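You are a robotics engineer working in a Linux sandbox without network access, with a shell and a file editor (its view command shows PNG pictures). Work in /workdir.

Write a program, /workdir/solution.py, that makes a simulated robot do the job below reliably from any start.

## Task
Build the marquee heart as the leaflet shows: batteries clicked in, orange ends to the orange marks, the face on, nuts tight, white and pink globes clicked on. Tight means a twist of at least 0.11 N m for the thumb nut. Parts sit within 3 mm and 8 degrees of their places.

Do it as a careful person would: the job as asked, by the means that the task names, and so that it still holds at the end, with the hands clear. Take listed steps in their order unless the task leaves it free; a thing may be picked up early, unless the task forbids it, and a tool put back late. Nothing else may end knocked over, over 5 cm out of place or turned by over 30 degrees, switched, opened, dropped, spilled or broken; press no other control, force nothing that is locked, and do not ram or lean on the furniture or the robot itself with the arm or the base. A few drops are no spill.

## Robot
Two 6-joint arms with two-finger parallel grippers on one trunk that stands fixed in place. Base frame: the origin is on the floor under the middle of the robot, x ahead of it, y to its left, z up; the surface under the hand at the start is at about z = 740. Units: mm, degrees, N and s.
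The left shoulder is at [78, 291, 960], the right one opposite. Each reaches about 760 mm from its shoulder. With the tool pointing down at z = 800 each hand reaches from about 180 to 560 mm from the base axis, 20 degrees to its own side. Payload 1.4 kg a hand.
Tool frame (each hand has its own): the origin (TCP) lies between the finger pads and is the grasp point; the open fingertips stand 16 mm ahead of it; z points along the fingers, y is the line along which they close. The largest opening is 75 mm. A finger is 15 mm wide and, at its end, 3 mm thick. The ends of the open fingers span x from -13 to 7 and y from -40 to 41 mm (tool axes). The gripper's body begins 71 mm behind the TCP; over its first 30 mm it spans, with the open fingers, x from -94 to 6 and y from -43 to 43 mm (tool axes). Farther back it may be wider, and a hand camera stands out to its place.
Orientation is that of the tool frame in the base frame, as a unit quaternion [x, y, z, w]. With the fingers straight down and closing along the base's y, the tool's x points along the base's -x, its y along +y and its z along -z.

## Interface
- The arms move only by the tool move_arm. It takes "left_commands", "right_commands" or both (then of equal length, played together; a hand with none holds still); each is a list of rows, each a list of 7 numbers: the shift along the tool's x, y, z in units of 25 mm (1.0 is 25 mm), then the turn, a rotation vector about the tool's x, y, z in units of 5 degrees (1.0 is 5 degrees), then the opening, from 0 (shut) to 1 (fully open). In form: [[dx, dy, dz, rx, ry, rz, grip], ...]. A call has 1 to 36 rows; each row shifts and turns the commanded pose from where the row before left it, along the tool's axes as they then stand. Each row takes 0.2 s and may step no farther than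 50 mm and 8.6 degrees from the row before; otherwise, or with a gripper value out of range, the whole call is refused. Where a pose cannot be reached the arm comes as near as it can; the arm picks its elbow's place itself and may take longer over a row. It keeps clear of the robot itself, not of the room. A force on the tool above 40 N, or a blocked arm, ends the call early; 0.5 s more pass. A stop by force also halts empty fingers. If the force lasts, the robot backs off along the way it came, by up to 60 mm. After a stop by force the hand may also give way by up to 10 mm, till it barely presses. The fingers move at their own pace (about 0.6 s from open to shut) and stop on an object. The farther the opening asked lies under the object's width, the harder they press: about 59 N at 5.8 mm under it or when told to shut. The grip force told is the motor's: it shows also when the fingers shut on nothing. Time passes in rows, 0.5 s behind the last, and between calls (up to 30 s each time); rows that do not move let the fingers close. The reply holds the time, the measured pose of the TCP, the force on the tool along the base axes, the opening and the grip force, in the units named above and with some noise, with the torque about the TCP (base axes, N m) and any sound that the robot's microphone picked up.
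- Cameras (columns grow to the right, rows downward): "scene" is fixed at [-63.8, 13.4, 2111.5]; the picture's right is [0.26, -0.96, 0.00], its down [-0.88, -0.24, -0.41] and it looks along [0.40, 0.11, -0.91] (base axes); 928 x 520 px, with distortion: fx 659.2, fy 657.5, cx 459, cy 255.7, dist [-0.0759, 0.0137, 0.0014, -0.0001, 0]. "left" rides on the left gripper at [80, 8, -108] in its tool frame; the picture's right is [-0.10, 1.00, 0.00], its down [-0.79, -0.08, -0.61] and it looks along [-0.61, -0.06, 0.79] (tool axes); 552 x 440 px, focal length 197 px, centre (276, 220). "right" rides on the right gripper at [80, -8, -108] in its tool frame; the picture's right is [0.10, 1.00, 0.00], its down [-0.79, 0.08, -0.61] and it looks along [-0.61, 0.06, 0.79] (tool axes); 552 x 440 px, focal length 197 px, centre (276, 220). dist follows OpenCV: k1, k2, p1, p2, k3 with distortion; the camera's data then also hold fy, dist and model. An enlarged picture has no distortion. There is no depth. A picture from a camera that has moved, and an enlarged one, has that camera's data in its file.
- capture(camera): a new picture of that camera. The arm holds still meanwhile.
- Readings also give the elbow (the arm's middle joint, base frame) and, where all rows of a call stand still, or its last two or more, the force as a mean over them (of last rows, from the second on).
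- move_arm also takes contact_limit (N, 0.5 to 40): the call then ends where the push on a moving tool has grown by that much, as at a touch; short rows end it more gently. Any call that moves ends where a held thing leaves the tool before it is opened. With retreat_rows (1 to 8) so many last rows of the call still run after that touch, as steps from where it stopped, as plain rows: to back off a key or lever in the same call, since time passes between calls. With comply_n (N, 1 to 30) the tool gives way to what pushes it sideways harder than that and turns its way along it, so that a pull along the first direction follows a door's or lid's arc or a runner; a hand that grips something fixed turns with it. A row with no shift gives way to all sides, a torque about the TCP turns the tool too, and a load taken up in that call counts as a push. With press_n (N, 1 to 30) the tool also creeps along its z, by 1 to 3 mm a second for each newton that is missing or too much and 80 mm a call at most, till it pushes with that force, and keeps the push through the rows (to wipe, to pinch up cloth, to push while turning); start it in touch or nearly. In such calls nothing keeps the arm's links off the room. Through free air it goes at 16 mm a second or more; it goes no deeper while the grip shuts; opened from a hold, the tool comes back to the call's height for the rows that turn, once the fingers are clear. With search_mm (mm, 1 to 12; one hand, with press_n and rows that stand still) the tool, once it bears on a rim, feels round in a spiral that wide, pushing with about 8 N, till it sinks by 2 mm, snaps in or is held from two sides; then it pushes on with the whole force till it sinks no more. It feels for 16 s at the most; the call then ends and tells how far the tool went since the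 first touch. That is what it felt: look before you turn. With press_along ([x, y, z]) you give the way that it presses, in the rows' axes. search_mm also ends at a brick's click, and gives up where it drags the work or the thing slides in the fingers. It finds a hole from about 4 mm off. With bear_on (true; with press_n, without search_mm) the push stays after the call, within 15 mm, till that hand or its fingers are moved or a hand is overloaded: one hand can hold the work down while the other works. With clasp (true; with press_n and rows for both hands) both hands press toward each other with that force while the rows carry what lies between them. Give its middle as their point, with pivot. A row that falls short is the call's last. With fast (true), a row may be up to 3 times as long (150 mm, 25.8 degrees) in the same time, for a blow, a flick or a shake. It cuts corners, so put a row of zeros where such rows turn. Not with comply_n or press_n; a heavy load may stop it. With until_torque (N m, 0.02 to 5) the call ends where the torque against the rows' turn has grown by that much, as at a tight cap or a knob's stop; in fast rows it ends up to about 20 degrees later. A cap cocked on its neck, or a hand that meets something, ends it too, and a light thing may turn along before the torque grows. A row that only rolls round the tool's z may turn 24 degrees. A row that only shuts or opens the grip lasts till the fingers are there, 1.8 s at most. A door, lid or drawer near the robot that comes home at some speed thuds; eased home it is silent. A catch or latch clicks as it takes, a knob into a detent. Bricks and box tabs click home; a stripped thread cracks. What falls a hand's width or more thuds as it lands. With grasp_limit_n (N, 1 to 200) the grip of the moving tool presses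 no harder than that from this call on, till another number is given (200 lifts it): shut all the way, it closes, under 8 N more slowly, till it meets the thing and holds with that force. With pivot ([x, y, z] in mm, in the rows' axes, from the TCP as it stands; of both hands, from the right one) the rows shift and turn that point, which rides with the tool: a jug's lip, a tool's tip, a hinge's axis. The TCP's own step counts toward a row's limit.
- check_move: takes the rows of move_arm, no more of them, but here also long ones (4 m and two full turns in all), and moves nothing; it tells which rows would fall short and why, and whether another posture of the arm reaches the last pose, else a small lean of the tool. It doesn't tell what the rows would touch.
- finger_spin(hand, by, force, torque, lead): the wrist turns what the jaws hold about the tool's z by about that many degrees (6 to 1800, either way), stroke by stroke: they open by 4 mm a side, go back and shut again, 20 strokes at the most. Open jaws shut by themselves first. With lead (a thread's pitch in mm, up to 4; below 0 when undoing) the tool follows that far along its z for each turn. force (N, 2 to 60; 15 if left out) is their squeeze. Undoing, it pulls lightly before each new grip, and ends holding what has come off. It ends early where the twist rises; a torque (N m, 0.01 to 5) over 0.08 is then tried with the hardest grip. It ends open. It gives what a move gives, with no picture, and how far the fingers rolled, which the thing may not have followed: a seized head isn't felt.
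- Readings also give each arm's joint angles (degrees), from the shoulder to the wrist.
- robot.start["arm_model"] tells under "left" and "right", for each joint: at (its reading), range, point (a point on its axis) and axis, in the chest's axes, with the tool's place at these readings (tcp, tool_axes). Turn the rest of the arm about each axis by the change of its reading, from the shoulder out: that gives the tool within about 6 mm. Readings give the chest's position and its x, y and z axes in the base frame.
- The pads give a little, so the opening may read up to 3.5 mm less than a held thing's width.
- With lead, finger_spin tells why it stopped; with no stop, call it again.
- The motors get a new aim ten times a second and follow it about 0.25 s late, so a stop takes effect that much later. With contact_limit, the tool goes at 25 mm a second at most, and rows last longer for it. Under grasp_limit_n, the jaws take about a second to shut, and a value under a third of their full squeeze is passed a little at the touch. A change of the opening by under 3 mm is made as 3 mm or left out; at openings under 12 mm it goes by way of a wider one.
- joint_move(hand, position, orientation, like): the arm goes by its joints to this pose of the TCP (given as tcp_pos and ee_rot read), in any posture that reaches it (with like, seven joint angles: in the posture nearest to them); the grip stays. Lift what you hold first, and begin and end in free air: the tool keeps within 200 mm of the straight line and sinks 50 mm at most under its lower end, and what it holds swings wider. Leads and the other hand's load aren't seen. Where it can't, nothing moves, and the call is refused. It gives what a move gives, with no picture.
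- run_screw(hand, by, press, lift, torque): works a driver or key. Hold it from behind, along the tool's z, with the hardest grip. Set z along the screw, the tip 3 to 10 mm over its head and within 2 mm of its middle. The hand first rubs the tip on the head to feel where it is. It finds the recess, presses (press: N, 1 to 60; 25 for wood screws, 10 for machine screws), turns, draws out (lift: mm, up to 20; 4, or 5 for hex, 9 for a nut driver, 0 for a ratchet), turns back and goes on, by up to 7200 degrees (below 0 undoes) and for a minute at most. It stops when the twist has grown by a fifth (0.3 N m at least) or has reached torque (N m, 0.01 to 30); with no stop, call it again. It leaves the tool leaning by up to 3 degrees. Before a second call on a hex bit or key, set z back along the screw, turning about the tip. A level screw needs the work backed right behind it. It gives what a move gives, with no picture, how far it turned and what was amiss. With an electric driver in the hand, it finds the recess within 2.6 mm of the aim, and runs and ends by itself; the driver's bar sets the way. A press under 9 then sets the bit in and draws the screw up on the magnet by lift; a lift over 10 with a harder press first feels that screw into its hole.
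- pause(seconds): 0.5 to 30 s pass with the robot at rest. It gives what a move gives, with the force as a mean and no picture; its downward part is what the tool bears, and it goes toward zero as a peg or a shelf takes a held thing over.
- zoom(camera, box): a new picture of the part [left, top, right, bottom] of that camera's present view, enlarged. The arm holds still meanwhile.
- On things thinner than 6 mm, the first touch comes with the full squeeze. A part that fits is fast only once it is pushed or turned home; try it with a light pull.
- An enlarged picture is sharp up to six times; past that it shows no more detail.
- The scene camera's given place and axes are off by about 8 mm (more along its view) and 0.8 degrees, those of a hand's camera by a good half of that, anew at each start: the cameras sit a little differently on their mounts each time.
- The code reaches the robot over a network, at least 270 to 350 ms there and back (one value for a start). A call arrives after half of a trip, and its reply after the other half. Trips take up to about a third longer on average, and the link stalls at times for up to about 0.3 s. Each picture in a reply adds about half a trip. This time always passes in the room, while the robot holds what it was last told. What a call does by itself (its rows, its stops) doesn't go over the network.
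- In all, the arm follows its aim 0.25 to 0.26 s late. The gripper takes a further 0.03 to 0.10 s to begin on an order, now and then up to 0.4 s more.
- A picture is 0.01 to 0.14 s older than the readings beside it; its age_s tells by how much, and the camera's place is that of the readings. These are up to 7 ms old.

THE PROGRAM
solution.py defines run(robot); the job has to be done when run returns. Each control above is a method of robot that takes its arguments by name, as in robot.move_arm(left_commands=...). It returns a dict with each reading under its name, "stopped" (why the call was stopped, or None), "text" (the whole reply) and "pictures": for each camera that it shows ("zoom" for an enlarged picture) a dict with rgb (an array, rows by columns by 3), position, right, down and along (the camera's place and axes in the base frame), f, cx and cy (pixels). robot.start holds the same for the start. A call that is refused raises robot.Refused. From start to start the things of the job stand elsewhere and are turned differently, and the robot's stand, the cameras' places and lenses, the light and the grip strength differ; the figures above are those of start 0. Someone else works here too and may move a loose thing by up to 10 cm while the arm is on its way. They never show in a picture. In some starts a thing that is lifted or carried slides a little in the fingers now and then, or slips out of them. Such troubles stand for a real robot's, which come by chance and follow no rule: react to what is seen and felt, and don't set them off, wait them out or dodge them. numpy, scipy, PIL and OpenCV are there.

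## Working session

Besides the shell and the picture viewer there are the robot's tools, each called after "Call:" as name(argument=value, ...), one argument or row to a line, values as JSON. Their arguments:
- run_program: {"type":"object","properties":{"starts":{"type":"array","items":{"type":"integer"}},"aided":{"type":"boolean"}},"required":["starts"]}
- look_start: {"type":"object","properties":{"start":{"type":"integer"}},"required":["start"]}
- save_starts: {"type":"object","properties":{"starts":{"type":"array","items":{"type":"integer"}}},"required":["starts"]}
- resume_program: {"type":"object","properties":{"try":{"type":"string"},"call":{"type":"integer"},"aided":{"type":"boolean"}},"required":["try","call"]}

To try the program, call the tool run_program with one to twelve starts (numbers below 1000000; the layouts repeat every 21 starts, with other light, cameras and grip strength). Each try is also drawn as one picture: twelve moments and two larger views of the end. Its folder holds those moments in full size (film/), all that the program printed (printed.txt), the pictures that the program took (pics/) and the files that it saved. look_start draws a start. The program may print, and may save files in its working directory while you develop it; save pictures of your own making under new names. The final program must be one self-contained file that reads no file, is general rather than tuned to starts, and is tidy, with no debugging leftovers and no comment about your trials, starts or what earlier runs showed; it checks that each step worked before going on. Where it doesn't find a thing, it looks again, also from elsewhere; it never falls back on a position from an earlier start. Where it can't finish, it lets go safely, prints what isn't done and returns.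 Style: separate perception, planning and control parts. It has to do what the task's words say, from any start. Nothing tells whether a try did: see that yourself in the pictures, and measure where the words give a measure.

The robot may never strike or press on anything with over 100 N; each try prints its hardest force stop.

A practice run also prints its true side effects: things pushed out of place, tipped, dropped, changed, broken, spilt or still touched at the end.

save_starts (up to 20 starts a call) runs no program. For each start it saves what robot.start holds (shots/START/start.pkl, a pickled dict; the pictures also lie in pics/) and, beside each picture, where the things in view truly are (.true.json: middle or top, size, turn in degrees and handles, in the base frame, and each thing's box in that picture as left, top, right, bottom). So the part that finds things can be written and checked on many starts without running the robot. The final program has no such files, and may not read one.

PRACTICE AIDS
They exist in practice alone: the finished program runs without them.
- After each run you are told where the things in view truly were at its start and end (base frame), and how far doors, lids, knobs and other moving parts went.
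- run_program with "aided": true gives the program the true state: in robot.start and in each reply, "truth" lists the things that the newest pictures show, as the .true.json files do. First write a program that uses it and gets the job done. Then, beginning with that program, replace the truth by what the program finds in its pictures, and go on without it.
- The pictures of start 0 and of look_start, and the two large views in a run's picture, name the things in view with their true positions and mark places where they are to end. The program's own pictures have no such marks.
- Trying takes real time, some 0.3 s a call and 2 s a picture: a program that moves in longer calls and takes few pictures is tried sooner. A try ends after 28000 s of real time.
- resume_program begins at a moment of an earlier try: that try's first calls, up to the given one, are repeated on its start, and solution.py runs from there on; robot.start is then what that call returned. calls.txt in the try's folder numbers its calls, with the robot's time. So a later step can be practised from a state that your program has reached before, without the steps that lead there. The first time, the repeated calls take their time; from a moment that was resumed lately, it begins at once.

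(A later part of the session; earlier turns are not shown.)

View /tmp/m.png

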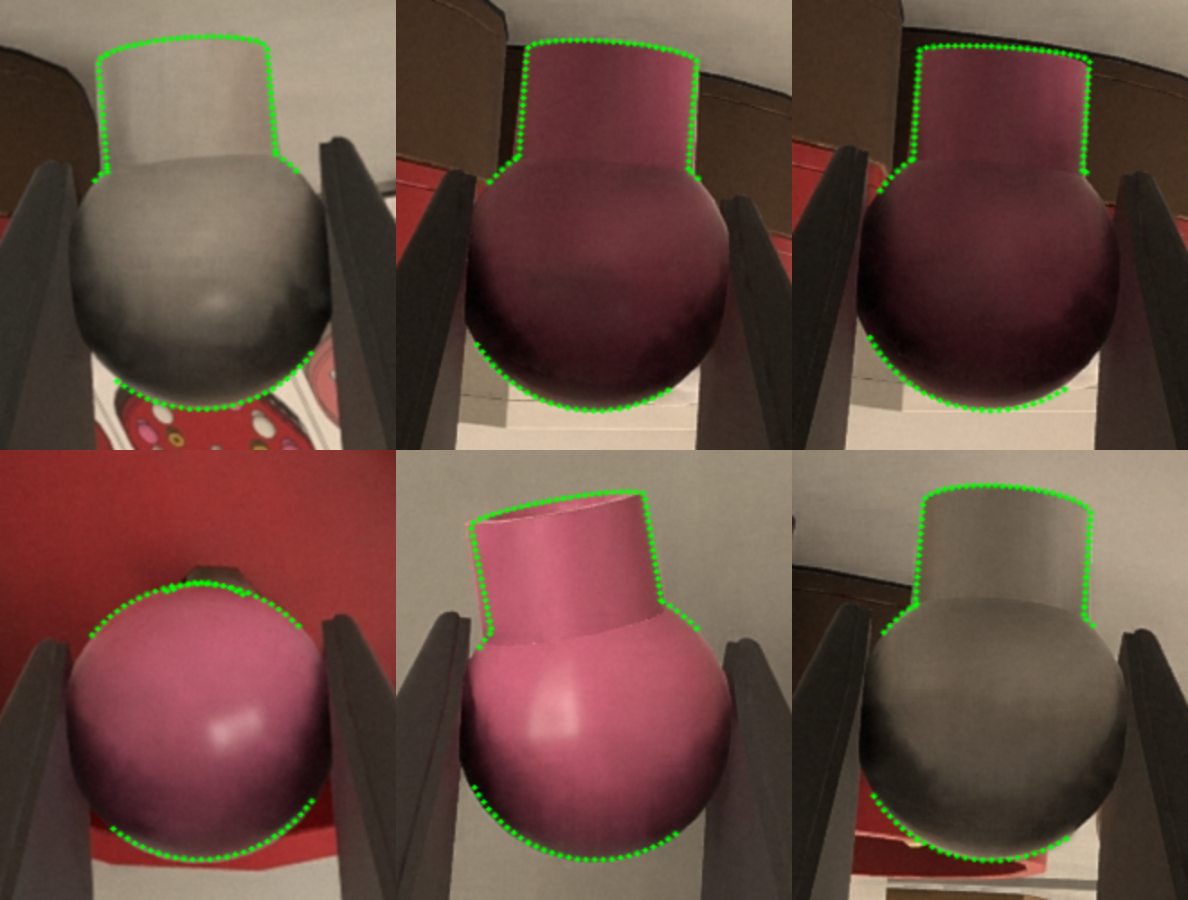

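```bash
cd /workdir && ls && wc -l src/* dev/*
```

```text
dev
pics
runs
shots
solution.py
src
start0
tools
   337 src/10_geometry.py
   637 src/20_perception.py
   354 src/30_planning.py
   135 src/40_control.py
   450 src/50_job.py
    10 dev/CAL.pkl
    31 dev/dry.py
    19 dev/e1.py
    16 dev/e10.py
    22 dev/e2.py
    49 dev/e3.py
    38 dev/e4.py
    34 dev/e5.py
    40 dev/e6.py
    21 dev/e7.py
    88 dev/e8.py
    17 dev/e9.py
    48 dev/geo.py
    81 dev/kin.py
    53 dev/load.py
    82 dev/log.py
    15 dev/mock.py
    25 dev/models.py
     6 dev/recal.py
    18 dev/t_close.py
    31 dev/t_look.py
    18 dev/t_plan.py
    17 dev/t_stock.py
  2692 total
```

```bash
cd /workdir && cat src/50_job.py
```

```text
# ======================================================================================
# The job
# ======================================================================================

PARTS = {"battery": 2, "nut": 3, "white globe": 6, "pink globe": 6}


class Workbench:
    """Both arms at the table: getting about, looking, taking things up and putting them down."""

    def __init__(self, robot):
        self.arms = [Arm(robot, "left"), Arm(robot, "right")]
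        self.models = [arm.model for arm in self.arms]
        self.arm = self.arms[1]  # the one at work; the other is kept out of its way
        self.scene = Scene()
        self.held = self.hold = None  # the thing in the hand and its pose in the tool frame
        self.taken_from = None  # how to put it back
        self.box_lost = False

    def relief(self, without=None):
        things = [thing for thing in self.scene.things if thing not in (without, self.held)]
        return Relief(self.scene.ground, [solid for thing in things for solid in thing.bulk])

    def go(self, pose, gap=None):
        points = hand_points(round(max(self.arm.opening, gap or 0)))
        if self.held:
            points = np.concatenate([points, *(solid[::3] for solid in Thing(self.held.kind, self.hold).bulk)])
        if gap:
            self.arm.grip = gap / FULL_OPENING
        self.arm.follow(paced(route(self.arm.model, self.relief(), points, self.arm.pose, pose), 24 if self.held else 40))

    def slide(self, pose, step=10, touching=False):
        self.arm.follow(line(self.arm.pose, pose, step), touching)

    def park(self):
        model = self.arm.model
        self.go(model.forward(np.array([25 * model.sign, -15, 108, 76, 0, 0]) * DEG))

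    def use(self, arm):
        if arm is not self.arm:
            self.park()
            self.arm = arm

    def survey(self):
        """Pictures of the whole table."""
        views = []
        for arm, rows in zip(self.arms, ((420, 190), (-60, -320))):
            self.use(arm)
            for y, xs in zip(rows, ((290, 460, 650), (650, 460, 290))):
                for x in xs:
                    target = np.array([x, y, TABLE])
                    self.go(survey_pose(arm.model, self.relief(), target), FULL_OPENING)
                    views += [arm.look(target[None], 276), arm.look()]
        return views[::2] + views[1::2]

    def calibrate(self):
        """Calibrates both arms on the box and the face. Returns the pictures of the box."""
        scene = self.scene
        sightings = {scene.box: [], scene.face: []}
        for arm, thing, count in ((1, scene.box, 8), (0, scene.box, 8), (0, scene.face, 3)):
            self.use(self.arms[arm])
            for pose in calibration_poses(self.arm.model, self.relief(), thing.centre, count):
                self.go(pose)
                view = self.arm.look(thing.centre + at_height(135 * circle(12), 20))
                sighting = find_heart(view, thing.kind, thing.centre, 120)
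                if sighting.share > 0.55:
                    sightings[thing].append(sighting)
        for _ in range(2):
            scene.box.pose, scene.face.pose = calibrate(self.models, list(sightings.values()))
            for thing, seen in sightings.items():
                for sighting in seen:
                    sighting.view.place()
                seen[:] = [fit([s.view], SHAPES[thing.kind], thing.pose, spread_of(3, 3, 1, 1)) for s in seen]
        return [sighting.view for sighting in sightings[scene.box]]

    def get_ready(self):
        """Takes stock of the table. Returns the way in which each battery is to point."""
        scene, views = self.scene, self.survey()
        scene.box, scene.face = (locate_heart(views, kind) for kind in ("box", "face"))
        scene.map_table(views)
        close_views = self.calibrate()
        for view in views:
            view.place()
        scene.map_table(views)
        for kind, count in PARTS.items():
            scene.parts += scene.spot_things(views, kind)[:count]
        return [marked_end(close_views, scene.box.pose, holder) for holder in HOLDERS]

    def look_from(self, point, distance, away_from=None):
        """Brings the camera to a steep view of a point, or to one at an angle to a given line of sight."""
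        model = self.arm.model
        poses, sights = viewpoints(model, self.relief(), point, 150, (distance, 1.3 * distance, 1.7 * distance), 12)
        if not len(poses):
            raise Failed("the place can't be looked at")
        costs = (2 * sights[:, 2] + length(pos(poses @ model.mount) - point) / distance
                 + 0.2 * length(model.solve(poses) - self.arm.q))
        if away_from is not None:
            costs += 4 * np.maximum(30 * DEG - angle_between(sights, away_from), 0)
        self.go(poses[np.argmin(costs)], None if self.held else FULL_OPENING)

    def search(self, kind, near=None):
        """Looks for the parts of a kind that are missing: round a point from two sides, then everywhere."""
        scene, views = self.scene, []
        for centre in (None,) if near is None else (near, near, None):
            missing = PARTS[kind] - sum(part.kind == kind for part in scene.parts)
            if not missing:
                break
            if centre is None:
                views = self.survey()
            else:
                self.look_from(near, 260, near - views[0].eye if views else None)
                views += [self.arm.look(near + at_height(120 * circle(8), 0))]
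            scene.parts += scene.spot_things(views, kind, centre)[:missing]

    def refresh(self, thing):
        """Looks at a part from where the hand is. Returns whether it is still about there."""
        return self.scene.recheck(self.arm.look(thing.centre + at_height(45 * circle(4), 0), 120), thing)

    def measure(self, kind, pose, tilt=0.3):
        """The box, the face or the two together, as seen from where the hand is."""
        view = self.arm.look(carry(pose, at_height(OUTLINE, 30)))
        others = self.scene.solids_near(pos(pose), 150, but=[self.scene.box, self.scene.face, self.held])
        if self.held:
            view.hide(Thing(self.held.kind, view.tool @ self.hold).bulk)
        seen = fit([view], SHAPES[kind], pose, spread_of(5, 1.5, tilt, 3), others, (9, 6, 4, 2, 1))
        if kind == "heart" and seen.share > 0.5:
            seen.pose = fit([view], SHAPES["post tops"], seen.pose, spread_of(1, 0.2, 0.1, 0.4), others, (2, 1)).pose
        return seen

    def find_again(self, kind, near):
        """The pose of the box, the face or the two together: seen from above a point, or found anywhere."""
        self.look_from(near, 300)
        found = locate_heart([self.arm.look()], kind) or locate_heart(self.survey(), kind)
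        if not found:
            raise Failed(f"the {kind} isn't to be found")
        return found.pose

    def measure_box(self):
        """The pose of the box as this hand sees it."""
        seen = self.measure(self.scene.box_looks, self.scene.box.pose)
        self.box_lost = seen.share < 0.45
        if self.box_lost:
            raise Failed("the box isn't where it was")
        self.scene.move_box(seen.pose)
        return seen.pose

    def measure_hold(self, slack=0.7):
        """Looks how the held thing sits in the fingers."""
        view = self.arm.look(np.concatenate(Thing(self.held.kind, self.arm.pose @ self.hold).solids), 130)
        seen = fit_held(view, self.held.kind, self.hold, slack)
        self.hold = inverse(view.tool) @ seen.pose
        return seen

    def plan(self, thing, goal):
        grip, relief = GRIPS[thing.kind], self.relief(thing)
        sources = [Station(self.models, grip, pose) for pose in starting_poses(thing)]
        rests = [Station(self.models, grip, *rest) for rest in resting_poses(thing.kind, free_spots(self.scene, relief))]
        goal = Station(self.models, grip, goal, gap=max(round(grip.width + 6), 14))
        any_way_up = thing.kind in ("battery", "face")
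        return plan_transfer(relief, sources, rests, goal, lambda pose: any_way_up or pose[2, 2] > 0.95)

    def hover(self, thing, goal):
        """Brings a hand over a thing. Returns the transfer and the tool pose for taking it, if it is there."""
        transfer = self.plan(thing, goal)
        self.use(self.arms[transfer.arm])
        if thing.kind == "face":
            thing.pose = self.find_again("face", thing.centre)
        elif not thing.views:
            eye = pos(shifted(transfer.pick, 45 * Z) @ self.arm.model.mount)
            self.look_from(thing.centre, 190, thing.centre - eye)
            if not self.refresh(thing):
                return None
        for _ in range(3):
            transfer, expected = self.plan(thing, goal), thing.pose
            self.use(self.arms[transfer.arm])
            self.go(shifted(transfer.pick, 45 * way_out(transfer.pick)), transfer.gap)
            if thing.kind == "face":
                seen = self.measure("face", thing.pose, 5)
                thing.pose = seen.pose if seen.share > 0.6 else self.find_again("face", thing.centre)
            elif not self.refresh(thing):
                return None
            if length(thing.centre - pos(expected)) < 6 and angle_between(thing.axis, axis_of(expected)) < 9 * DEG:
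                if thing.kind == "face":
                    return transfer, thing.pose @ inverse(expected) @ transfer.pick
                return transfer, shifted(transfer.pick, thing.centre - pos(expected))
        raise Failed("it isn't clear how it lies")

    def take(self, thing, transfer, tool):
        """From above the thing: down to this tool pose, grip, and up again."""
        grip = GRIPS[thing.kind]
        self.slide(shifted(tool, 25 * way_out(tool)))
        self.slide(tool, 7)
        self.arm.settle(tool, (0, 0, 10), 1.0, 2)
        self.hold = inverse(self.arm.pose) @ thing.pose
        self.held, thing.views, self.taken_from = thing, [], (tool, thing.pose, transfer.gap)
        self.arm.set_fingers(0, grasp_limit_n=grip.force)
        if self.holding():
            self.slide(shifted(tool, 40 * Z), 8)
        if not self.holding():
            raise Failed("it isn't in the fingers")
        self.measure_hold(1.7)

    def holding(self):
        width = GRIPS[self.held.kind].width
        return -min(3.5, width / 2) < self.arm.opening - width < 2

    def let_go(self, gap):
        """Opens the fingers and draws the hand back."""
        self.arm.set_fingers(gap)
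        self.held = None
        self.slide(shifted(self.arm.pose, 45 * way_out(self.arm.pose)), 8)

    def put_down(self, planned, pose, gap):
        """Sets the held thing down, turned as nearly to this pose as the room for the hand allows."""
        thing = self.held
        self.go(shifted(planned, 25 * Z))
        self.measure_hold()
        relief = self.relief()
        for share in (1, 0.7, 0.4, 0):
            tool = aligned(planned, self.hold, pose, ORIGIN, share)
            corners = np.concatenate(Thing(thing.kind, tool @ self.hold).solids)
            tool = shifted(tool, (TABLE + on_map(relief.heights, pos(pose)) - corners[:, 2].min()) * Z)
            if np.isfinite(strain(self.arm.model, tool[None]) + crowding(relief, tool[None], np.array([gap]))):
                break
        self.slide(shifted(tool, 5 * Z), 7)
        self.slide(shifted(tool, -3 * Z), 2.5, touching=True)
        thing.pose = tool @ self.hold
        self.let_go(gap)
        if thing.kind != "face":
            self.refresh(thing)

    def fetch(self, kind, seat):
        """Takes up a part in a hold that suits its seat. Returns the tool pose that puts it there."""
        scene, thing = self.scene, None
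        for _ in range(10):
            thing = thing or self.choose(kind)
            found = self.hover(thing, scene.box.pose @ seat)
            if not found:
                scene.parts.remove(thing)
                self.search(kind, thing.centre)
                thing = None
                continue
            transfer, tool = found
            self.take(thing, transfer, tool)
            if transfer.last:
                return transfer.place
            self.put_down(transfer.place, transfer.target, transfer.gap)
        raise Failed("it can't be brought into a hold that suits its seat")

    def choose(self, kind):
        """The loose part of a kind that has been tried least, and of those the nearest to the box."""
        if not self.scene.loose(kind):
            self.search(kind)
        if not self.scene.loose(kind):
            raise Failed("there is none to be found")
        thing = min(self.scene.loose(kind), key=lambda part: (part.tries, length(part.centre - self.scene.box.centre)))
        thing.tries += 1
        return thing

    def recover(self):
        """After a failure: frees the hand, and finds the box again if it has moved."""
        if self.held and self.holding():
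            self.slide(shifted(self.arm.pose, 25 * Z), 7)
            self.put_down(*self.taken_from)
        elif self.held:
            self.held.pose = frame(rot(self.held.pose), at_height(pos(self.arm.pose @ self.hold), TABLE + 12))
            self.let_go(max(self.arm.opening + 8, GRIPS[self.held.kind].gaps.min()))
        if self.box_lost:
            self.scene.move_box(self.find_again(self.scene.box_looks, self.scene.box.centre))
            self.box_lost = False


@dataclass
class Step:
    name: str
    kind: str
    seat: np.ndarray  # the part's pose in the frame of the box
    part: Thing = None  # once it is on that seat
    done: bool = False


def leaflet_steps():
    steps = [Step(f"battery {i + 1}", "battery", frame(position=at_height(holder, HOLDER_FLOOR + CELL_RADIUS)))
             for i, holder in enumerate(HOLDERS)]
    steps.append(Step("the face", "face", frame(position=BOX_HEIGHT * Z)))
    for kind, places, foot in (("nut", STUDS, HUB_END), ("white globe", POSTS[::2], NECK_END),
                               ("pink globe", POSTS[1::2], NECK_END)):
        steps += [Step(f"{kind} {i + 1}", kind, frame(position=at_height(place, DECK + foot)))
                  for i, place in enumerate(places)]
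    return steps


class Job(Workbench):
    """The steps of the leaflet, each checked before the next."""

    ATTEMPTS = 6

    def __init__(self, robot):
        super().__init__(robot)
        self.steps = leaflet_steps()

    def prepare(self):
        for step, direction in zip(self.steps, self.get_ready()):
            step.seat = frame_along(direction, pos(step.seat))

    def do(self, step):
        action = {"face": self.put_face_on, "nut": self.screw_nut_on}.get(step.kind, self.click_in)
        for _ in range(self.ATTEMPTS):
            try:
                self.recover()
                action(step)
                step.done = True
                return
            except Failed as failure:
                print(f"{step.name}: {failure}")
        raise Failed(f"{step.name} didn't work in {self.ATTEMPTS} attempts")

    def offer(self, planned, seat, point, above, entered):
        """Lowers the held part from a height above its seat till it is less than entered over it.

        point is the point of the part that has to meet the seat. Returns the tool pose for the seated part.
        """
        self.go(shifted(planned, (above + 12) * Z))
        self.arm.heard = ""
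        for _ in range(6):
            self.measure_hold()
            tool = aligned(planned, self.hold, self.measure_box() @ seat, point)
            self.slide(shifted(tool, above * Z), 7)
            self.slide(shifted(tool, -2 * Z), 2, touching=True)
            self.arm.push(shifted(tool, self.height_over(tool) * Z), pos(self.hold), downward(1.5, 3))
            if self.height_over(tool) < entered:
                return tool
            self.slide(shifted(tool, (above + 12) * Z), 7)
        raise Failed("it doesn't find its seat")

    def height_over(self, tool):
        return (carry(self.arm.pose, pos(self.hold)) - carry(tool, pos(self.hold)))[2]

    def leave(self, step):
        """Lets go of the held part on its seat."""
        step.part, self.held.seat = self.held, step.seat
        self.scene.move_box(self.scene.box.pose)
        self.let_go(max(GRIPS[step.kind].width + 7, 15))

    def take_back(self, step, why):
        """Counts a part that isn't on its seat as a loose one again."""
        step.part.seat, step.part = None, None
        raise Failed(why)

    def inspect(self, step):
        """How far a part is from its seat, as a twist in the axes of the box."""
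        box = self.measure_box()
        expected = box @ step.seat
        view = self.arm.look(np.concatenate(Thing(step.kind, expected).solids), 130)
        others = self.scene.solids_near(pos(expected), 70, but=[step.part])
        seen = fit([view], SHAPES[step.kind], expected, spread_of(2, 2, 4, 4), others, (5, 3, 2, 1))
        if seen.share < 0.4:
            self.take_back(step, "it isn't on its seat")
        return (twist_between(expected, seen.pose).reshape(2, 3) @ rot(box)).ravel()

    def click_in(self, step):
        planned = self.fetch(step.kind, step.seat)
        if step.kind == "battery":
            tool = self.offer(planned, step.seat, ORIGIN, 14, 9)
        else:
            tool = self.offer(planned, step.seat, -NECK_END * Z, 13, 5)
        arm, point = self.arm, pos(self.hold)
        for force in (10, 18, 27):
            arm.push(tool, point, downward(0.8 * force, force), 2)
            if arm.heard:
                break
        arm.push(tool, point, downward(8, 3, 0), 2)
        clicked = arm.heard
        self.leave(step)
        miss = self.inspect(step)
        if not clicked or length(miss[:3]) > 7:
            self.take_back(step, "it didn't click in")

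    def put_face_on(self, step):
        planned = self.fetch("face", step.seat)
        aside = 60 * unit(at_height(self.scene.box.centre - pos(planned), 0)) + 45 * Z
        for _ in range(5):
            self.go(shifted(self.scene.box.pose @ step.seat @ inverse(self.hold), aside))
            self.measure_hold()
            goal = self.measure_box() @ step.seat
            self.slide(shifted(goal @ inverse(self.hold), 22 * Z))
            self.measure_hold()
            tool = goal @ inverse(self.hold)
            self.slide(shifted(tool, -2 * Z), 2, touching=True)
            self.measure_hold()
            if carry(inverse(goal) @ self.arm.pose @ self.hold, at_height(POSTS, 0))[:, 2].max() < 4:
                break
            self.slide(shifted(tool, 30 * Z), 7)
        else:
            raise Failed("it doesn't go over the posts")
        self.leave(step)
        self.look_from(step.part.centre, 230)
        miss = self.inspect(step)
        if length(miss[:3]) > 3 or length(miss[3:]) > 2 * DEG:
            self.take_back(step, "it doesn't lie flat on the box")

    def screw_nut_on(self, step):
        if not step.part:
            planned = self.fetch("nut", step.seat)
            self.offer(planned, step.seat, -HUB_END * Z, 12, THREAD_LENGTH + 1.2)
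            self.leave(step)
        miss = self.inspect(step)
        if length(miss[:2]) > 3.5 or length(miss[3:5]) > 12 * DEG:
            self.take_back(step, "it isn't on its stud")
        self.tighten(step, np.clip(miss[2], 0, THREAD_LENGTH))
        self.inspect(step)

    def tighten(self, step, height):
        """Turns a nut down from a height over its seat, stroke by stroke, till it is tight."""
        gap, centre = GRIPS["nut"].gaps[0], step.part.centre
        number, planned = plan_stroke(self.models, self.relief(step.part), step.part.pose)
        self.use(self.arms[number])
        arm, point = self.arm, carry(inverse(planned[0]), centre)
        advance = THREAD_PITCH * (len(planned) - 1) * 8 / 360
        self.go(shifted(planned[0], 30 * Z), gap)
        while height > -3:
            stroke = shifted(planned, pos(self.measure_box() @ step.seat) + max(height, 0) * Z - centre)
            self.slide(stroke[0], 7)
            arm.set_fingers(0, grasp_limit_n=12)
            arm.push(stroke, point, downward(*[5] * len(stroke)))
            height -= advance
            tight = arm.torque[2] > 0.2
            arm.push(stroke[-1], point, downward(2, 0))
            arm.set_fingers(gap)
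            if tight:
                return self.slide(shifted(stroke[-1], 45 * Z))
            arm.follow(stroke[::-1], touching=True)
        raise Failed("it doesn't get tight")

    def finish(self):
        self.recover()
        self.park()
        undone = [step.name for step in self.steps if not step.done]
        print("Not done: " + ", ".join(undone) if undone else "The heart is built.")


def run(robot):
    job = Job(robot)
    try:
        job.prepare()
        for step in job.steps:
            job.do(step)
    except Failed as failure:
        print(f"Giving up: {failure}")
    job.finish()
```

```bash
cd /workdir && cat src/10_geometry.py src/40_control.py
```

```text
"""Builds the marquee heart: batteries, face, thumb nuts, white globes, pink globes.

Parts of this file: geometry and models, perception, planning, control, the job.
Lengths are in mm, angles in radians, and poses are 4 x 4 matrices in the base frame.
"""
from dataclasses import dataclass, field
from functools import cache
from itertools import product

import cv2
import numpy as np
from scipy import ndimage
from scipy.optimize import least_squares
from scipy.spatial.transform import Rotation

cv2.setNumThreads(1)

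# ======================================================================================
# Geometry and models
# ======================================================================================

DEG = np.pi / 180
X, Y, Z = np.eye(3)
ORIGIN = np.zeros(3)
TABLE = 740.0
GRID_ORIGIN, GRID_SHAPE = np.array([60, -680]), (840, 1480)  # maps of the table: 1 mm cells, x by y
GRID = np.int16(np.stack(np.indices(GRID_SHAPE), -1) + GRID_ORIGIN)
WALL = 255  # on a map, this height stands for any height


def length(v):
    return np.linalg.norm(v, axis=-1)


def unit(v):
    v = np.asarray(v, float)
    return v / np.maximum(length(v), 1e-9)[..., None]


def turn(vector):
    """Rotation matrices of rotation vectors."""
    vector = np.asarray(vector, float)
    return Rotation.from_rotvec(vector.reshape(-1, 3)).as_matrix().reshape(*vector.shape[:-1], 3, 3)


def about(axis, angle):
    return turn(np.asarray(angle, float)[..., None] * axis)


def turn_vector(rotation):
    return Rotation.from_matrix(rotation.reshape(-1, 3, 3)).as_rotvec().reshape(rotation.shape[:-1])


def angle_between(a, b):
    return np.arctan2(length(np.cross(a, b)), np.sum(a * b, -1))


def swing(a, b):
    """The shortest rotation that takes direction a to direction b."""
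    return about(unit(np.cross(a, b)), angle_between(a, b))


def frame(rotation=np.eye(3), position=(0, 0, 0)):
    position = np.asarray(position, float)
    pose = np.zeros(np.broadcast_shapes(rotation.shape[:-2], position.shape[:-1]) + (4, 4))
    pose[..., :3, :3], pose[..., :3, 3], pose[..., 3, 3] = rotation, position, 1
    return pose


def frame_along(axis, position):
    """A pose whose z is the given axis and whose y is level."""
    axis = unit(axis)
    side = unit(np.cross(Z, axis + 1e-6 * X))
    return frame(np.stack([np.cross(side, axis), side, axis], -1), position)


def rot(pose):
    return pose[..., :3, :3]


def pos(pose):
    return pose[..., :3, 3]


def axis_of(pose):
    return pose[..., :3, 2]


def yaw_of(pose):
    return np.arctan2(pose[..., 1, 0], pose[..., 0, 0])


def inverse(pose):
    back = np.swapaxes(rot(pose), -1, -2)
    return frame(back, -(back @ pos(pose)[..., None])[..., 0])


def shifted(pose, offset):
    return frame(rot(pose), pos(pose) + offset)


def nudged(pose, twist):
    """The pose shifted by twist[:3] and turned about its own origin by twist[3:]."""
    return frame(turn(twist[..., 3:]) @ rot(pose), pos(pose) + twist[..., :3])


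def twist_between(start, end):
    return np.concatenate([pos(end) - pos(start),
                           turn_vector(rot(end) @ np.swapaxes(rot(start), -1, -2))], -1)


def carry(pose, points):
    """Points given in a pose's own frame (or in each of many poses), in the outer frame."""
    points = np.asarray(points, float)
    if points.ndim == 1:
        return rot(pose) @ points + pos(pose)
    return points @ np.swapaxes(rot(pose), -1, -2) + pos(pose)[..., None, :]


def at_height(xy, z):
    xy = np.asarray(xy, float)[..., :2]
    return np.concatenate([xy, np.broadcast_to(z, xy.shape[:-1])[..., None]], -1)


def on_map(layer, points):
    cells = np.round(np.asarray(points)[..., :2] - GRID_ORIGIN).astype(int)
    return layer.ravel()[np.ravel_multi_index((cells[..., 0], cells[..., 1]), GRID_SHAPE, mode="clip")]


def in_trunk(points):
    """Which points are over the room that the robot keeps free round its trunk and shoulders."""
    return points[..., 0] < np.interp(np.abs(points[..., 1]), (190, 260, 360, 400), (160, 105, 105, 0))


def circle(count):
    angles = np.arange(count) * 2 * np.pi / count
    return np.c_[np.cos(angles), np.sin(angles)]


def lathe(*rings, centre=(0, 0), count=28):
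    """Corner points of a convex solid of revolution with these (radius, z) rings."""
    return np.concatenate([at_height(circle(count) * r + centre, z) for r, z in rings])


def block(xs, ys, zs):
    return np.array(list(product(xs, ys, zs)), float)


def prism(corners, low, high):
    return np.r_[at_height(corners, low), at_height(corners, high)]


def mirrored(half):
    """Completes the right half of a heart figure, listed from the tip to the notch."""
    return np.array(half + [(-x, y) for x, y in half[::-1] if x > 0])


def along_polygon(corners, spacing):
    """Points along an anticlockwise polygon, with its outward normals."""
    points, normals = [], []
    for a, b in zip(corners, np.roll(corners, -1, 0)):
        count = max(1, round(length(b - a) / spacing))
        points += [a + (b - a) * (i + 0.5) / count for i in range(count)]
        normals += [unit([b[1] - a[1], a[0] - b[0]])] * count
    return np.array(points), np.array(normals)


# The kit. Box and face have their origin in the middle of the underside and the tip toward -y.
LOBE = (52.06, 39.11) + 65.94 * circle(24)[np.arange(-3, 10)]
OUTLINE = mirrored([(0.0, -109.2), (6.85, -106.46), *LOBE, (0.0, 78.75)])
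POSTS = mirrored([(0.0, -74.35), (30.45, -41.54), (60.92, -8.72), (88.37, 26.21), (78.54, 67.23),
                  (36.98, 74.42), (0.0, 51.88)])
STUDS = np.array([(0.0, -33.0), (52.05, 33.05), (-52.05, 33.05)])
HOLDERS = np.array([(0.0, -8.0), (0.0, 27.8)])
BOX_WALL, BOX_FLOOR, BOX_HEIGHT = 3.8, 5.0, 26.8
FACE_WALL, FACE_PLATE, FACE_HEIGHT = 3.8, 4.0, 18.0
DECK = BOX_HEIGHT + FACE_PLATE
POST_RADIUS, POST_SHOULDER, POST_TIP_RADIUS, POST_TOP = 4.6, 36.8, 2.5, 39.3
LED_RADIUS, LED_TOP = 2.6, 39.8
STUD_RADIUS, STUD_TOP, THREAD_LENGTH, THREAD_PITCH = 3.0, 37.8, 5.0, 1.0
POST_HOLE, STUD_HOLE = 5.43, 3.56
HOLDER_FLOOR, HOLDER_TOP, HOLDER_GAP, HOLDER_END = 7.8, 18.8, 12.5, 29.0

# Loose parts have their z along their axis: a globe's from the neck to the ball (origin in the
# middle of the ball), a nut's from the hub to the head (origin in the middle of the head), a
# battery's toward its orange end.
BALL, NECK_RADIUS, NECK_END = 12.58, 7.72, 19.6
NUT_RADIUS, NUT_HALF, NUT_BORE, HUB_RADIUS, HUB_END = 10.48, 4.9, 3.2, 7.2, 9.9
CELL_RADIUS, CELL_HALF, CELL_BAND = 6.93, 24.4, 9.0
BOARD_HEIGHT, PEG_HEIGHT = 8.0, 6.0

# The hand, in the tool frame.
FULL_OPENING = 75.0
TOOL_DOWN = np.diag([-1.0, 1.0, -1.0])


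def finger_section(z):
    """A finger's least x and its thickness at this z."""
    return -4.5 - 0.85 * (16 - z), np.interp(z, (-54, -10, 16), (23, 7, 3))


def hand_solids(opening):
    """Corner points of the convex pieces of the hand that its own camera can see."""
    solids = [block((-94, 8), (-47, 47), (-63, -95)), block((-74, -14), (-30, 30), (-90, -150))]
    for side, span in product((-1, 1), ((16, -10), (-10, -54, -70))):
        corners = []
        for z in span:
            back, thick = finger_section(z)
            corners += product((back, 6), (side * opening / 2, side * (opening / 2 + thick)), [z])
        solids.append(np.array(corners))
    return solids


class ArmModel:
    """Kinematics of one arm, with the errors of its readings and of its camera's mount.

    Joints: base, shoulder, elbow, wrist pitch, wrist yaw, roll.
    """

    LOW = np.array([-120, -88, 2, -88, -88, -118]) * DEG
    HIGH = np.array([120, 118, 175, 88, 88, 118]) * DEG
    BACKLASH = np.array([0.13, 0.01, 0.01, 0.02, 0.06, 0.01]) * DEG
    SAG = np.array([0, 0.06, 0.02, 0.47, 0.65, 0]) * DEG  # per N m of gravity
    STIFFNESS = np.array([75, 75, 75, 19, 11, 9.0])  # N m per radian
    LINKS = np.array([(20, 0, 0), (0, 0, 264), (-60, 0, 245), (0, 0, 74), (0, 0, 0), (44, 0, 166.3)])
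    AXES = np.array([Z, Y, Y, Y, -X, Z])
    MASSES = ((1, 1.4, (0, 0, 132)), (2, 1.0, (-30, 0, 122)), (3, 0.47, (0, 0, 37)),
              (4, 1.1, (0, 0, 59)))  # link, kg, centre
    # Expected size of the errors: joint zeros, sag, the camera's shift and turn, the base's.
    SPREAD = np.r_[np.array([0.5, 1, 1, 3, 1.5, 3, 0.03, 0.06, 0.12, 0.3]) * DEG,
                   [7.0] * 3, [0.4 * DEG] * 3, 14, 6, 4, np.array([0.3, 1, 0.1]) * DEG]

    def __init__(self, hand, start):
        self.hand = hand
        self.sign = 1 if hand == "left" else -1
        points = np.array(start["arm_model"][hand]["point"])
        self.nominal_base = frame(position=np.round(start["chest position"]) + at_height(points[0], points[1][2]))
        picture = start["pictures"][hand]
        self.errors = np.zeros(len(self.SPREAD))
        self.nominal_mount = inverse(self.read_pose(start)) @ camera_pose(picture)

    @property
    def base(self):
        return nudged(self.nominal_base, self.errors[16:22])

    @property
    def mount(self):
        return nudged(self.nominal_mount, self.errors[10:16])

    def chain(self, q, base):
        """Place and rotation of each link, and the pose of the tool."""
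        place, rotation = np.broadcast_to(pos(base), q.shape[:-1] + (3,)), rot(base)
        turns = turn(q[..., None] * self.AXES)
        places, rotations = [], []
        for i, link in enumerate(self.LINKS):
            rotation = rotation @ turns[..., i, :, :]
            places.append(place)
            rotations.append(rotation)
            place = place + rotation @ link
        return np.stack(places, -2), np.stack(rotations, -3), frame(rotation, place)

    def forward(self, q):
        return self.chain(q, self.base)[2]

    def jacobian(self, q, point):
        places, rotations, _ = self.chain(q, self.nominal_base)
        axes = (rotations @ self.AXES[..., None])[..., 0]
        return np.swapaxes(np.concatenate([np.cross(axes, point[..., None, :] - places), axes], -1), -1, -2)

    def overreach(self, q, point, wrench):
        """How far beyond their places the joints are commanded to put a force and a torque on a point."""
        torques = (wrench * np.repeat([1e-3, 1], 3))[..., None, :] @ self.jacobian(q, point)
        return torques[..., 0, :] * (1 / self.STIFFNESS + self.SAG)

    def solve(self, pose):
        """Joint angles for tool poses (NaN where out of reach)."""
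        pose = inverse(self.base) @ pose
        wrist = carry(pose, -self.LINKS[5])
        heading = np.arctan2(wrist[..., 1], wrist[..., 0])
        local = about(Z, -heading) @ rot(pose)
        yaw = np.arcsin(np.clip(local[..., 1, 2], -1, 1))
        pitch = np.arctan2(local[..., 0, 2], local[..., 2, 2]) % (2 * np.pi)
        roll = np.arctan2(local[..., 1, 0], local[..., 1, 1])
        out = length(wrist[..., :2]) - self.LINKS[0, 0] - self.LINKS[3, 2] * np.sin(pitch)
        up = wrist[..., 2] - self.LINKS[3, 2] * np.cos(pitch)
        upper, fore = length(self.LINKS[1:3])
        with np.errstate(invalid="ignore"):
            bend = np.arccos((out ** 2 + up ** 2 - upper ** 2 - fore ** 2) / (2 * upper * fore))
        shoulder = np.arctan2(out, up) - np.arctan2(fore * np.sin(bend), upper + fore * np.cos(bend))
        elbow = bend - np.arctan2(self.LINKS[2, 0], self.LINKS[2, 2])
        return np.stack([heading, shoulder, elbow, pitch - shoulder - elbow, yaw, roll], -1)

    def leeway(self, pose):
        """Degrees left to the nearest joint limit or to the stretched arm; below 0 if out of reach."""
        q, zeros = self.solve(pose), self.errors[:6]
        room = np.minimum(q - self.LOW - zeros.clip(min=0), self.HIGH + zeros.clip(max=0) - q) / DEG
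        room[..., 2] = np.minimum(room[..., 2], (q[..., 2] / DEG - 22) / 2)
        return np.nan_to_num(room.min(-1), nan=-99.0)

    def deviation(self, q, slack):
        """True minus read joint angles. slack (-1 to 1) is the side of the backlash taken up."""
        places, rotations, _ = self.chain(q, self.base)
        axes = (rotations @ self.AXES[..., None])[..., 0]
        torque = np.zeros(q.shape)
        for link, mass, centre in self.MASSES:
            lever = (places[..., link, :] + rotations[..., link, :, :] @ centre)[..., None, :] - places
            moment = lever[..., 0] * axes[..., 1] - lever[..., 1] * axes[..., 0]
            torque += 9.81e-3 * mass * moment * (np.arange(6) <= link)
        sag = self.SAG + np.r_[0, self.errors[6:10], 0]
        return self.errors[:6] + sag * torque - self.BACKLASH * slack

    def true_pose(self, q, slack):
        return self.forward(q + self.deviation(q, slack))

    def read_pose(self, reply):
        rotation = Rotation.from_quat(reply[self.hand + "_ee_rot"]).as_matrix()
        return frame(rotation, reply[self.hand + "_tcp_pos"])

    def read_joints(self, reply):
        """Joint angles from all the rounded readings together."""
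        told = np.array(reply[self.hand + "_joint angles"])
        q = np.array([-self.sign * told[0], told[1], told[3], told[4],
                      self.sign * (told[5] - 90), -self.sign * told[6]]) * DEG
        places, _, tool = self.chain(q, self.nominal_base)
        elbow = self.jacobian(q, places[2])[:3] * (np.arange(6) < 2)
        slopes = np.r_[self.jacobian(q, pos(tool)), elbow, np.eye(6)]
        misses = np.r_[twist_between(tool, self.read_pose(reply)),
                       reply[self.hand + "_elbow"] - places[2], np.zeros(6)]
        noise = np.repeat([0.1, 0.04 * DEG, 0.1, 0.04 * DEG, 0.04 * DEG], 3)
        return q + np.linalg.lstsq(slopes / noise[:, None], misses / noise, rcond=None)[0]


def camera_pose(picture):
    axes = np.array([picture["right"], picture["down"], picture["along"]], float).T
    return frame(Rotation.from_matrix(axes).as_matrix(), picture["position"])


# ======================================================================================
# Control
# ======================================================================================


class Stopped(Failed):
    """The robot ended a move early."""


def downward(*forces):
    return np.outer(forces, [0, 0, -1, 0, 0, 0])


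class Arm:
    """Moves one arm to true poses, allowing for the errors of its readings and for its friction.

    It pushes by commanding each joint beyond its place, as far as that joint's softness calls for.
    """

    def __init__(self, robot, hand):
        self.robot, self.hand = robot, hand
        self.model = ArmModel(hand, robot.start)
        picture = robot.start["pictures"][hand]
        self.lens, self.tint = {key: picture[key] for key in ("f", "cx", "cy")}, grey_of(picture["rgb"])
        self.friction = np.array([0.22, 0.7, 0.5, 0.3, 0.33, 0.28]) * DEG
        self.slack = np.zeros(6)
        self.q = self.aim = self.model.read_joints(robot.start)  # read and commanded joint angles
        self.doubt = np.ones(6)  # how far the next reading may revise the commanded angles
        self.grip, self.heard = 1.0, ""
        self.note(robot.start)

    @property
    def pose(self):
        return self.model.true_pose(self.q, self.slack)

    def moved_to(self, q):
        self.slack = np.clip(self.slack + (q - self.q) / self.model.BACKLASH, -1, 1)
        self.q = q

    def note(self, reply):
        self.reply = reply
        self.moved_to(self.model.read_joints(reply))
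        self.opening = reply[self.hand + "_grip_width"]
        self.force = np.array(reply[self.hand + "_ft_force"])
        self.torque = np.array(reply[self.hand + "_wrist_torque"])

    def send(self, rows, **options):
        for first in range(0, len(rows), 36):
            commands = [[*map(float, row), self.grip] for row in rows[first:first + 36]]
            reply = self.robot.move_arm(**{self.hand + "_commands": commands}, **options)
            self.heard += str(reply.get("heard", ""))
            if any("out of reach" in reading for reading in reply):
                self.doubt = np.ones(6)
            if reply["stopped"]:
                break
        return reply

    def rows_through(self, aims):
        poses = self.model.chain(np.array([self.aim, *aims]), self.model.nominal_base)[2]
        poses = np.concatenate([poses[:1]] + [line(a, b, 44.5) for a, b in zip(poses, poses[1:])])
        steps = inverse(poses[:-1]) @ poses[1:]
        return np.c_[pos(steps) / 25, turn_vector(rot(steps)) / (5 * DEG)]

    def joints_for(self, poses):
        """The readings at which the tool truly has these poses."""
        q = self.model.solve(np.asarray(poses))
        if np.isnan(q).any():
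            raise Failed("the place is out of reach")
        return q - self.model.deviation(q - self.model.errors[:6], 0)

    def command(self, aims, hold, **options):
        reply = self.send(np.r_[self.rows_through(aims), np.zeros((hold, 6))], **options)
        if reply["stopped"]:
            self.note(reply)
            self.aim, self.doubt = self.q, np.ones(6)
            raise Stopped(reply["stopped"])
        self.aim = [self.aim, *aims][-1]
        return reply

    def follow(self, poses, touching=False):
        """Runs through these poses, one a row."""
        q, slack, aims, track = self.q, self.slack, [], []
        for goal in self.joints_for(poses):
            miss = goal + self.model.BACKLASH * slack - q
            way = np.sign(miss) * (np.abs(miss) > 0.03 * DEG)
            slack = np.where(way, way, slack)
            q = np.where(way, goal + self.model.BACKLASH * slack, q)
            aims.append(q + way * self.friction)
            track.append(q)
        reply = self.command(aims, 1)
        if not touching:
            lag = self.model.read_joints(reply) - q
            self.learn(np.array(track) + np.linspace(0, lag, len(track) + 1)[1:], way)
        self.note(reply)

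    def settle(self, pose, point, tolerance=0.5, tries=4):
        """Corrects the tool's pose till a point that rides with it is within a tolerance, seen from above."""
        for _ in range(tries):
            miss = carry(self.pose, point) - carry(pose, point)
            if length(miss * (1, 1, 0.4)) < tolerance:
                break
            self.follow([pose])

    def push(self, poses, point, wrenches, hold=1):
        """Puts forces (N) and torques (N m) on a point that rides with the tool, one a row."""
        q = self.joints_for(poses)
        self.note(self.command(q + self.model.overreach(q, carry(poses, point), wrenches), hold))

    def set_fingers(self, gap, **options):
        self.grip = gap / FULL_OPENING
        self.note(self.command([], 2, **options))

    def learn(self, track, way):
        """Joints that slid up to the end of a move show their friction and where the command stands."""
        slid = np.zeros(6)
        for q in track:
            slid = 0.7 * slid + q - self.q
            self.moved_to(q)
        sliding = slid * way > 0.3 * DEG
        lag = self.aim - self.q
        surplus = lag - np.where(sliding, way * self.friction, lag.clip(-self.friction, self.friction))
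        self.friction += 0.06 * sliding * (self.doubt < 0.4) * np.clip(way * surplus, -0.3 * DEG, 0.3 * DEG)
        self.aim = self.aim - self.doubt * surplus
        self.doubt = np.where(sliding, np.maximum(self.doubt / (1 + self.doubt), 0.06), self.doubt)

    def look(self, points=None, least=184):
        """A picture, enlarged to show these points if any are given."""
        if points is None:
            picture = self.robot.capture(camera=self.hand)["pictures"][self.hand]
        else:
            box = zoom_box(self.model, self.lens, self.pose, points, least)
            picture = self.robot.zoom(camera=self.hand, box=box)["pictures"]["zoom"]
        tool = camera_pose(picture) @ inverse(self.model.nominal_mount)
        self.q = self.model.solve(self.model.base @ inverse(self.model.nominal_base) @ tool)
        return View(picture, self.tint, self.model, self.q, self.slack, self.opening)
```

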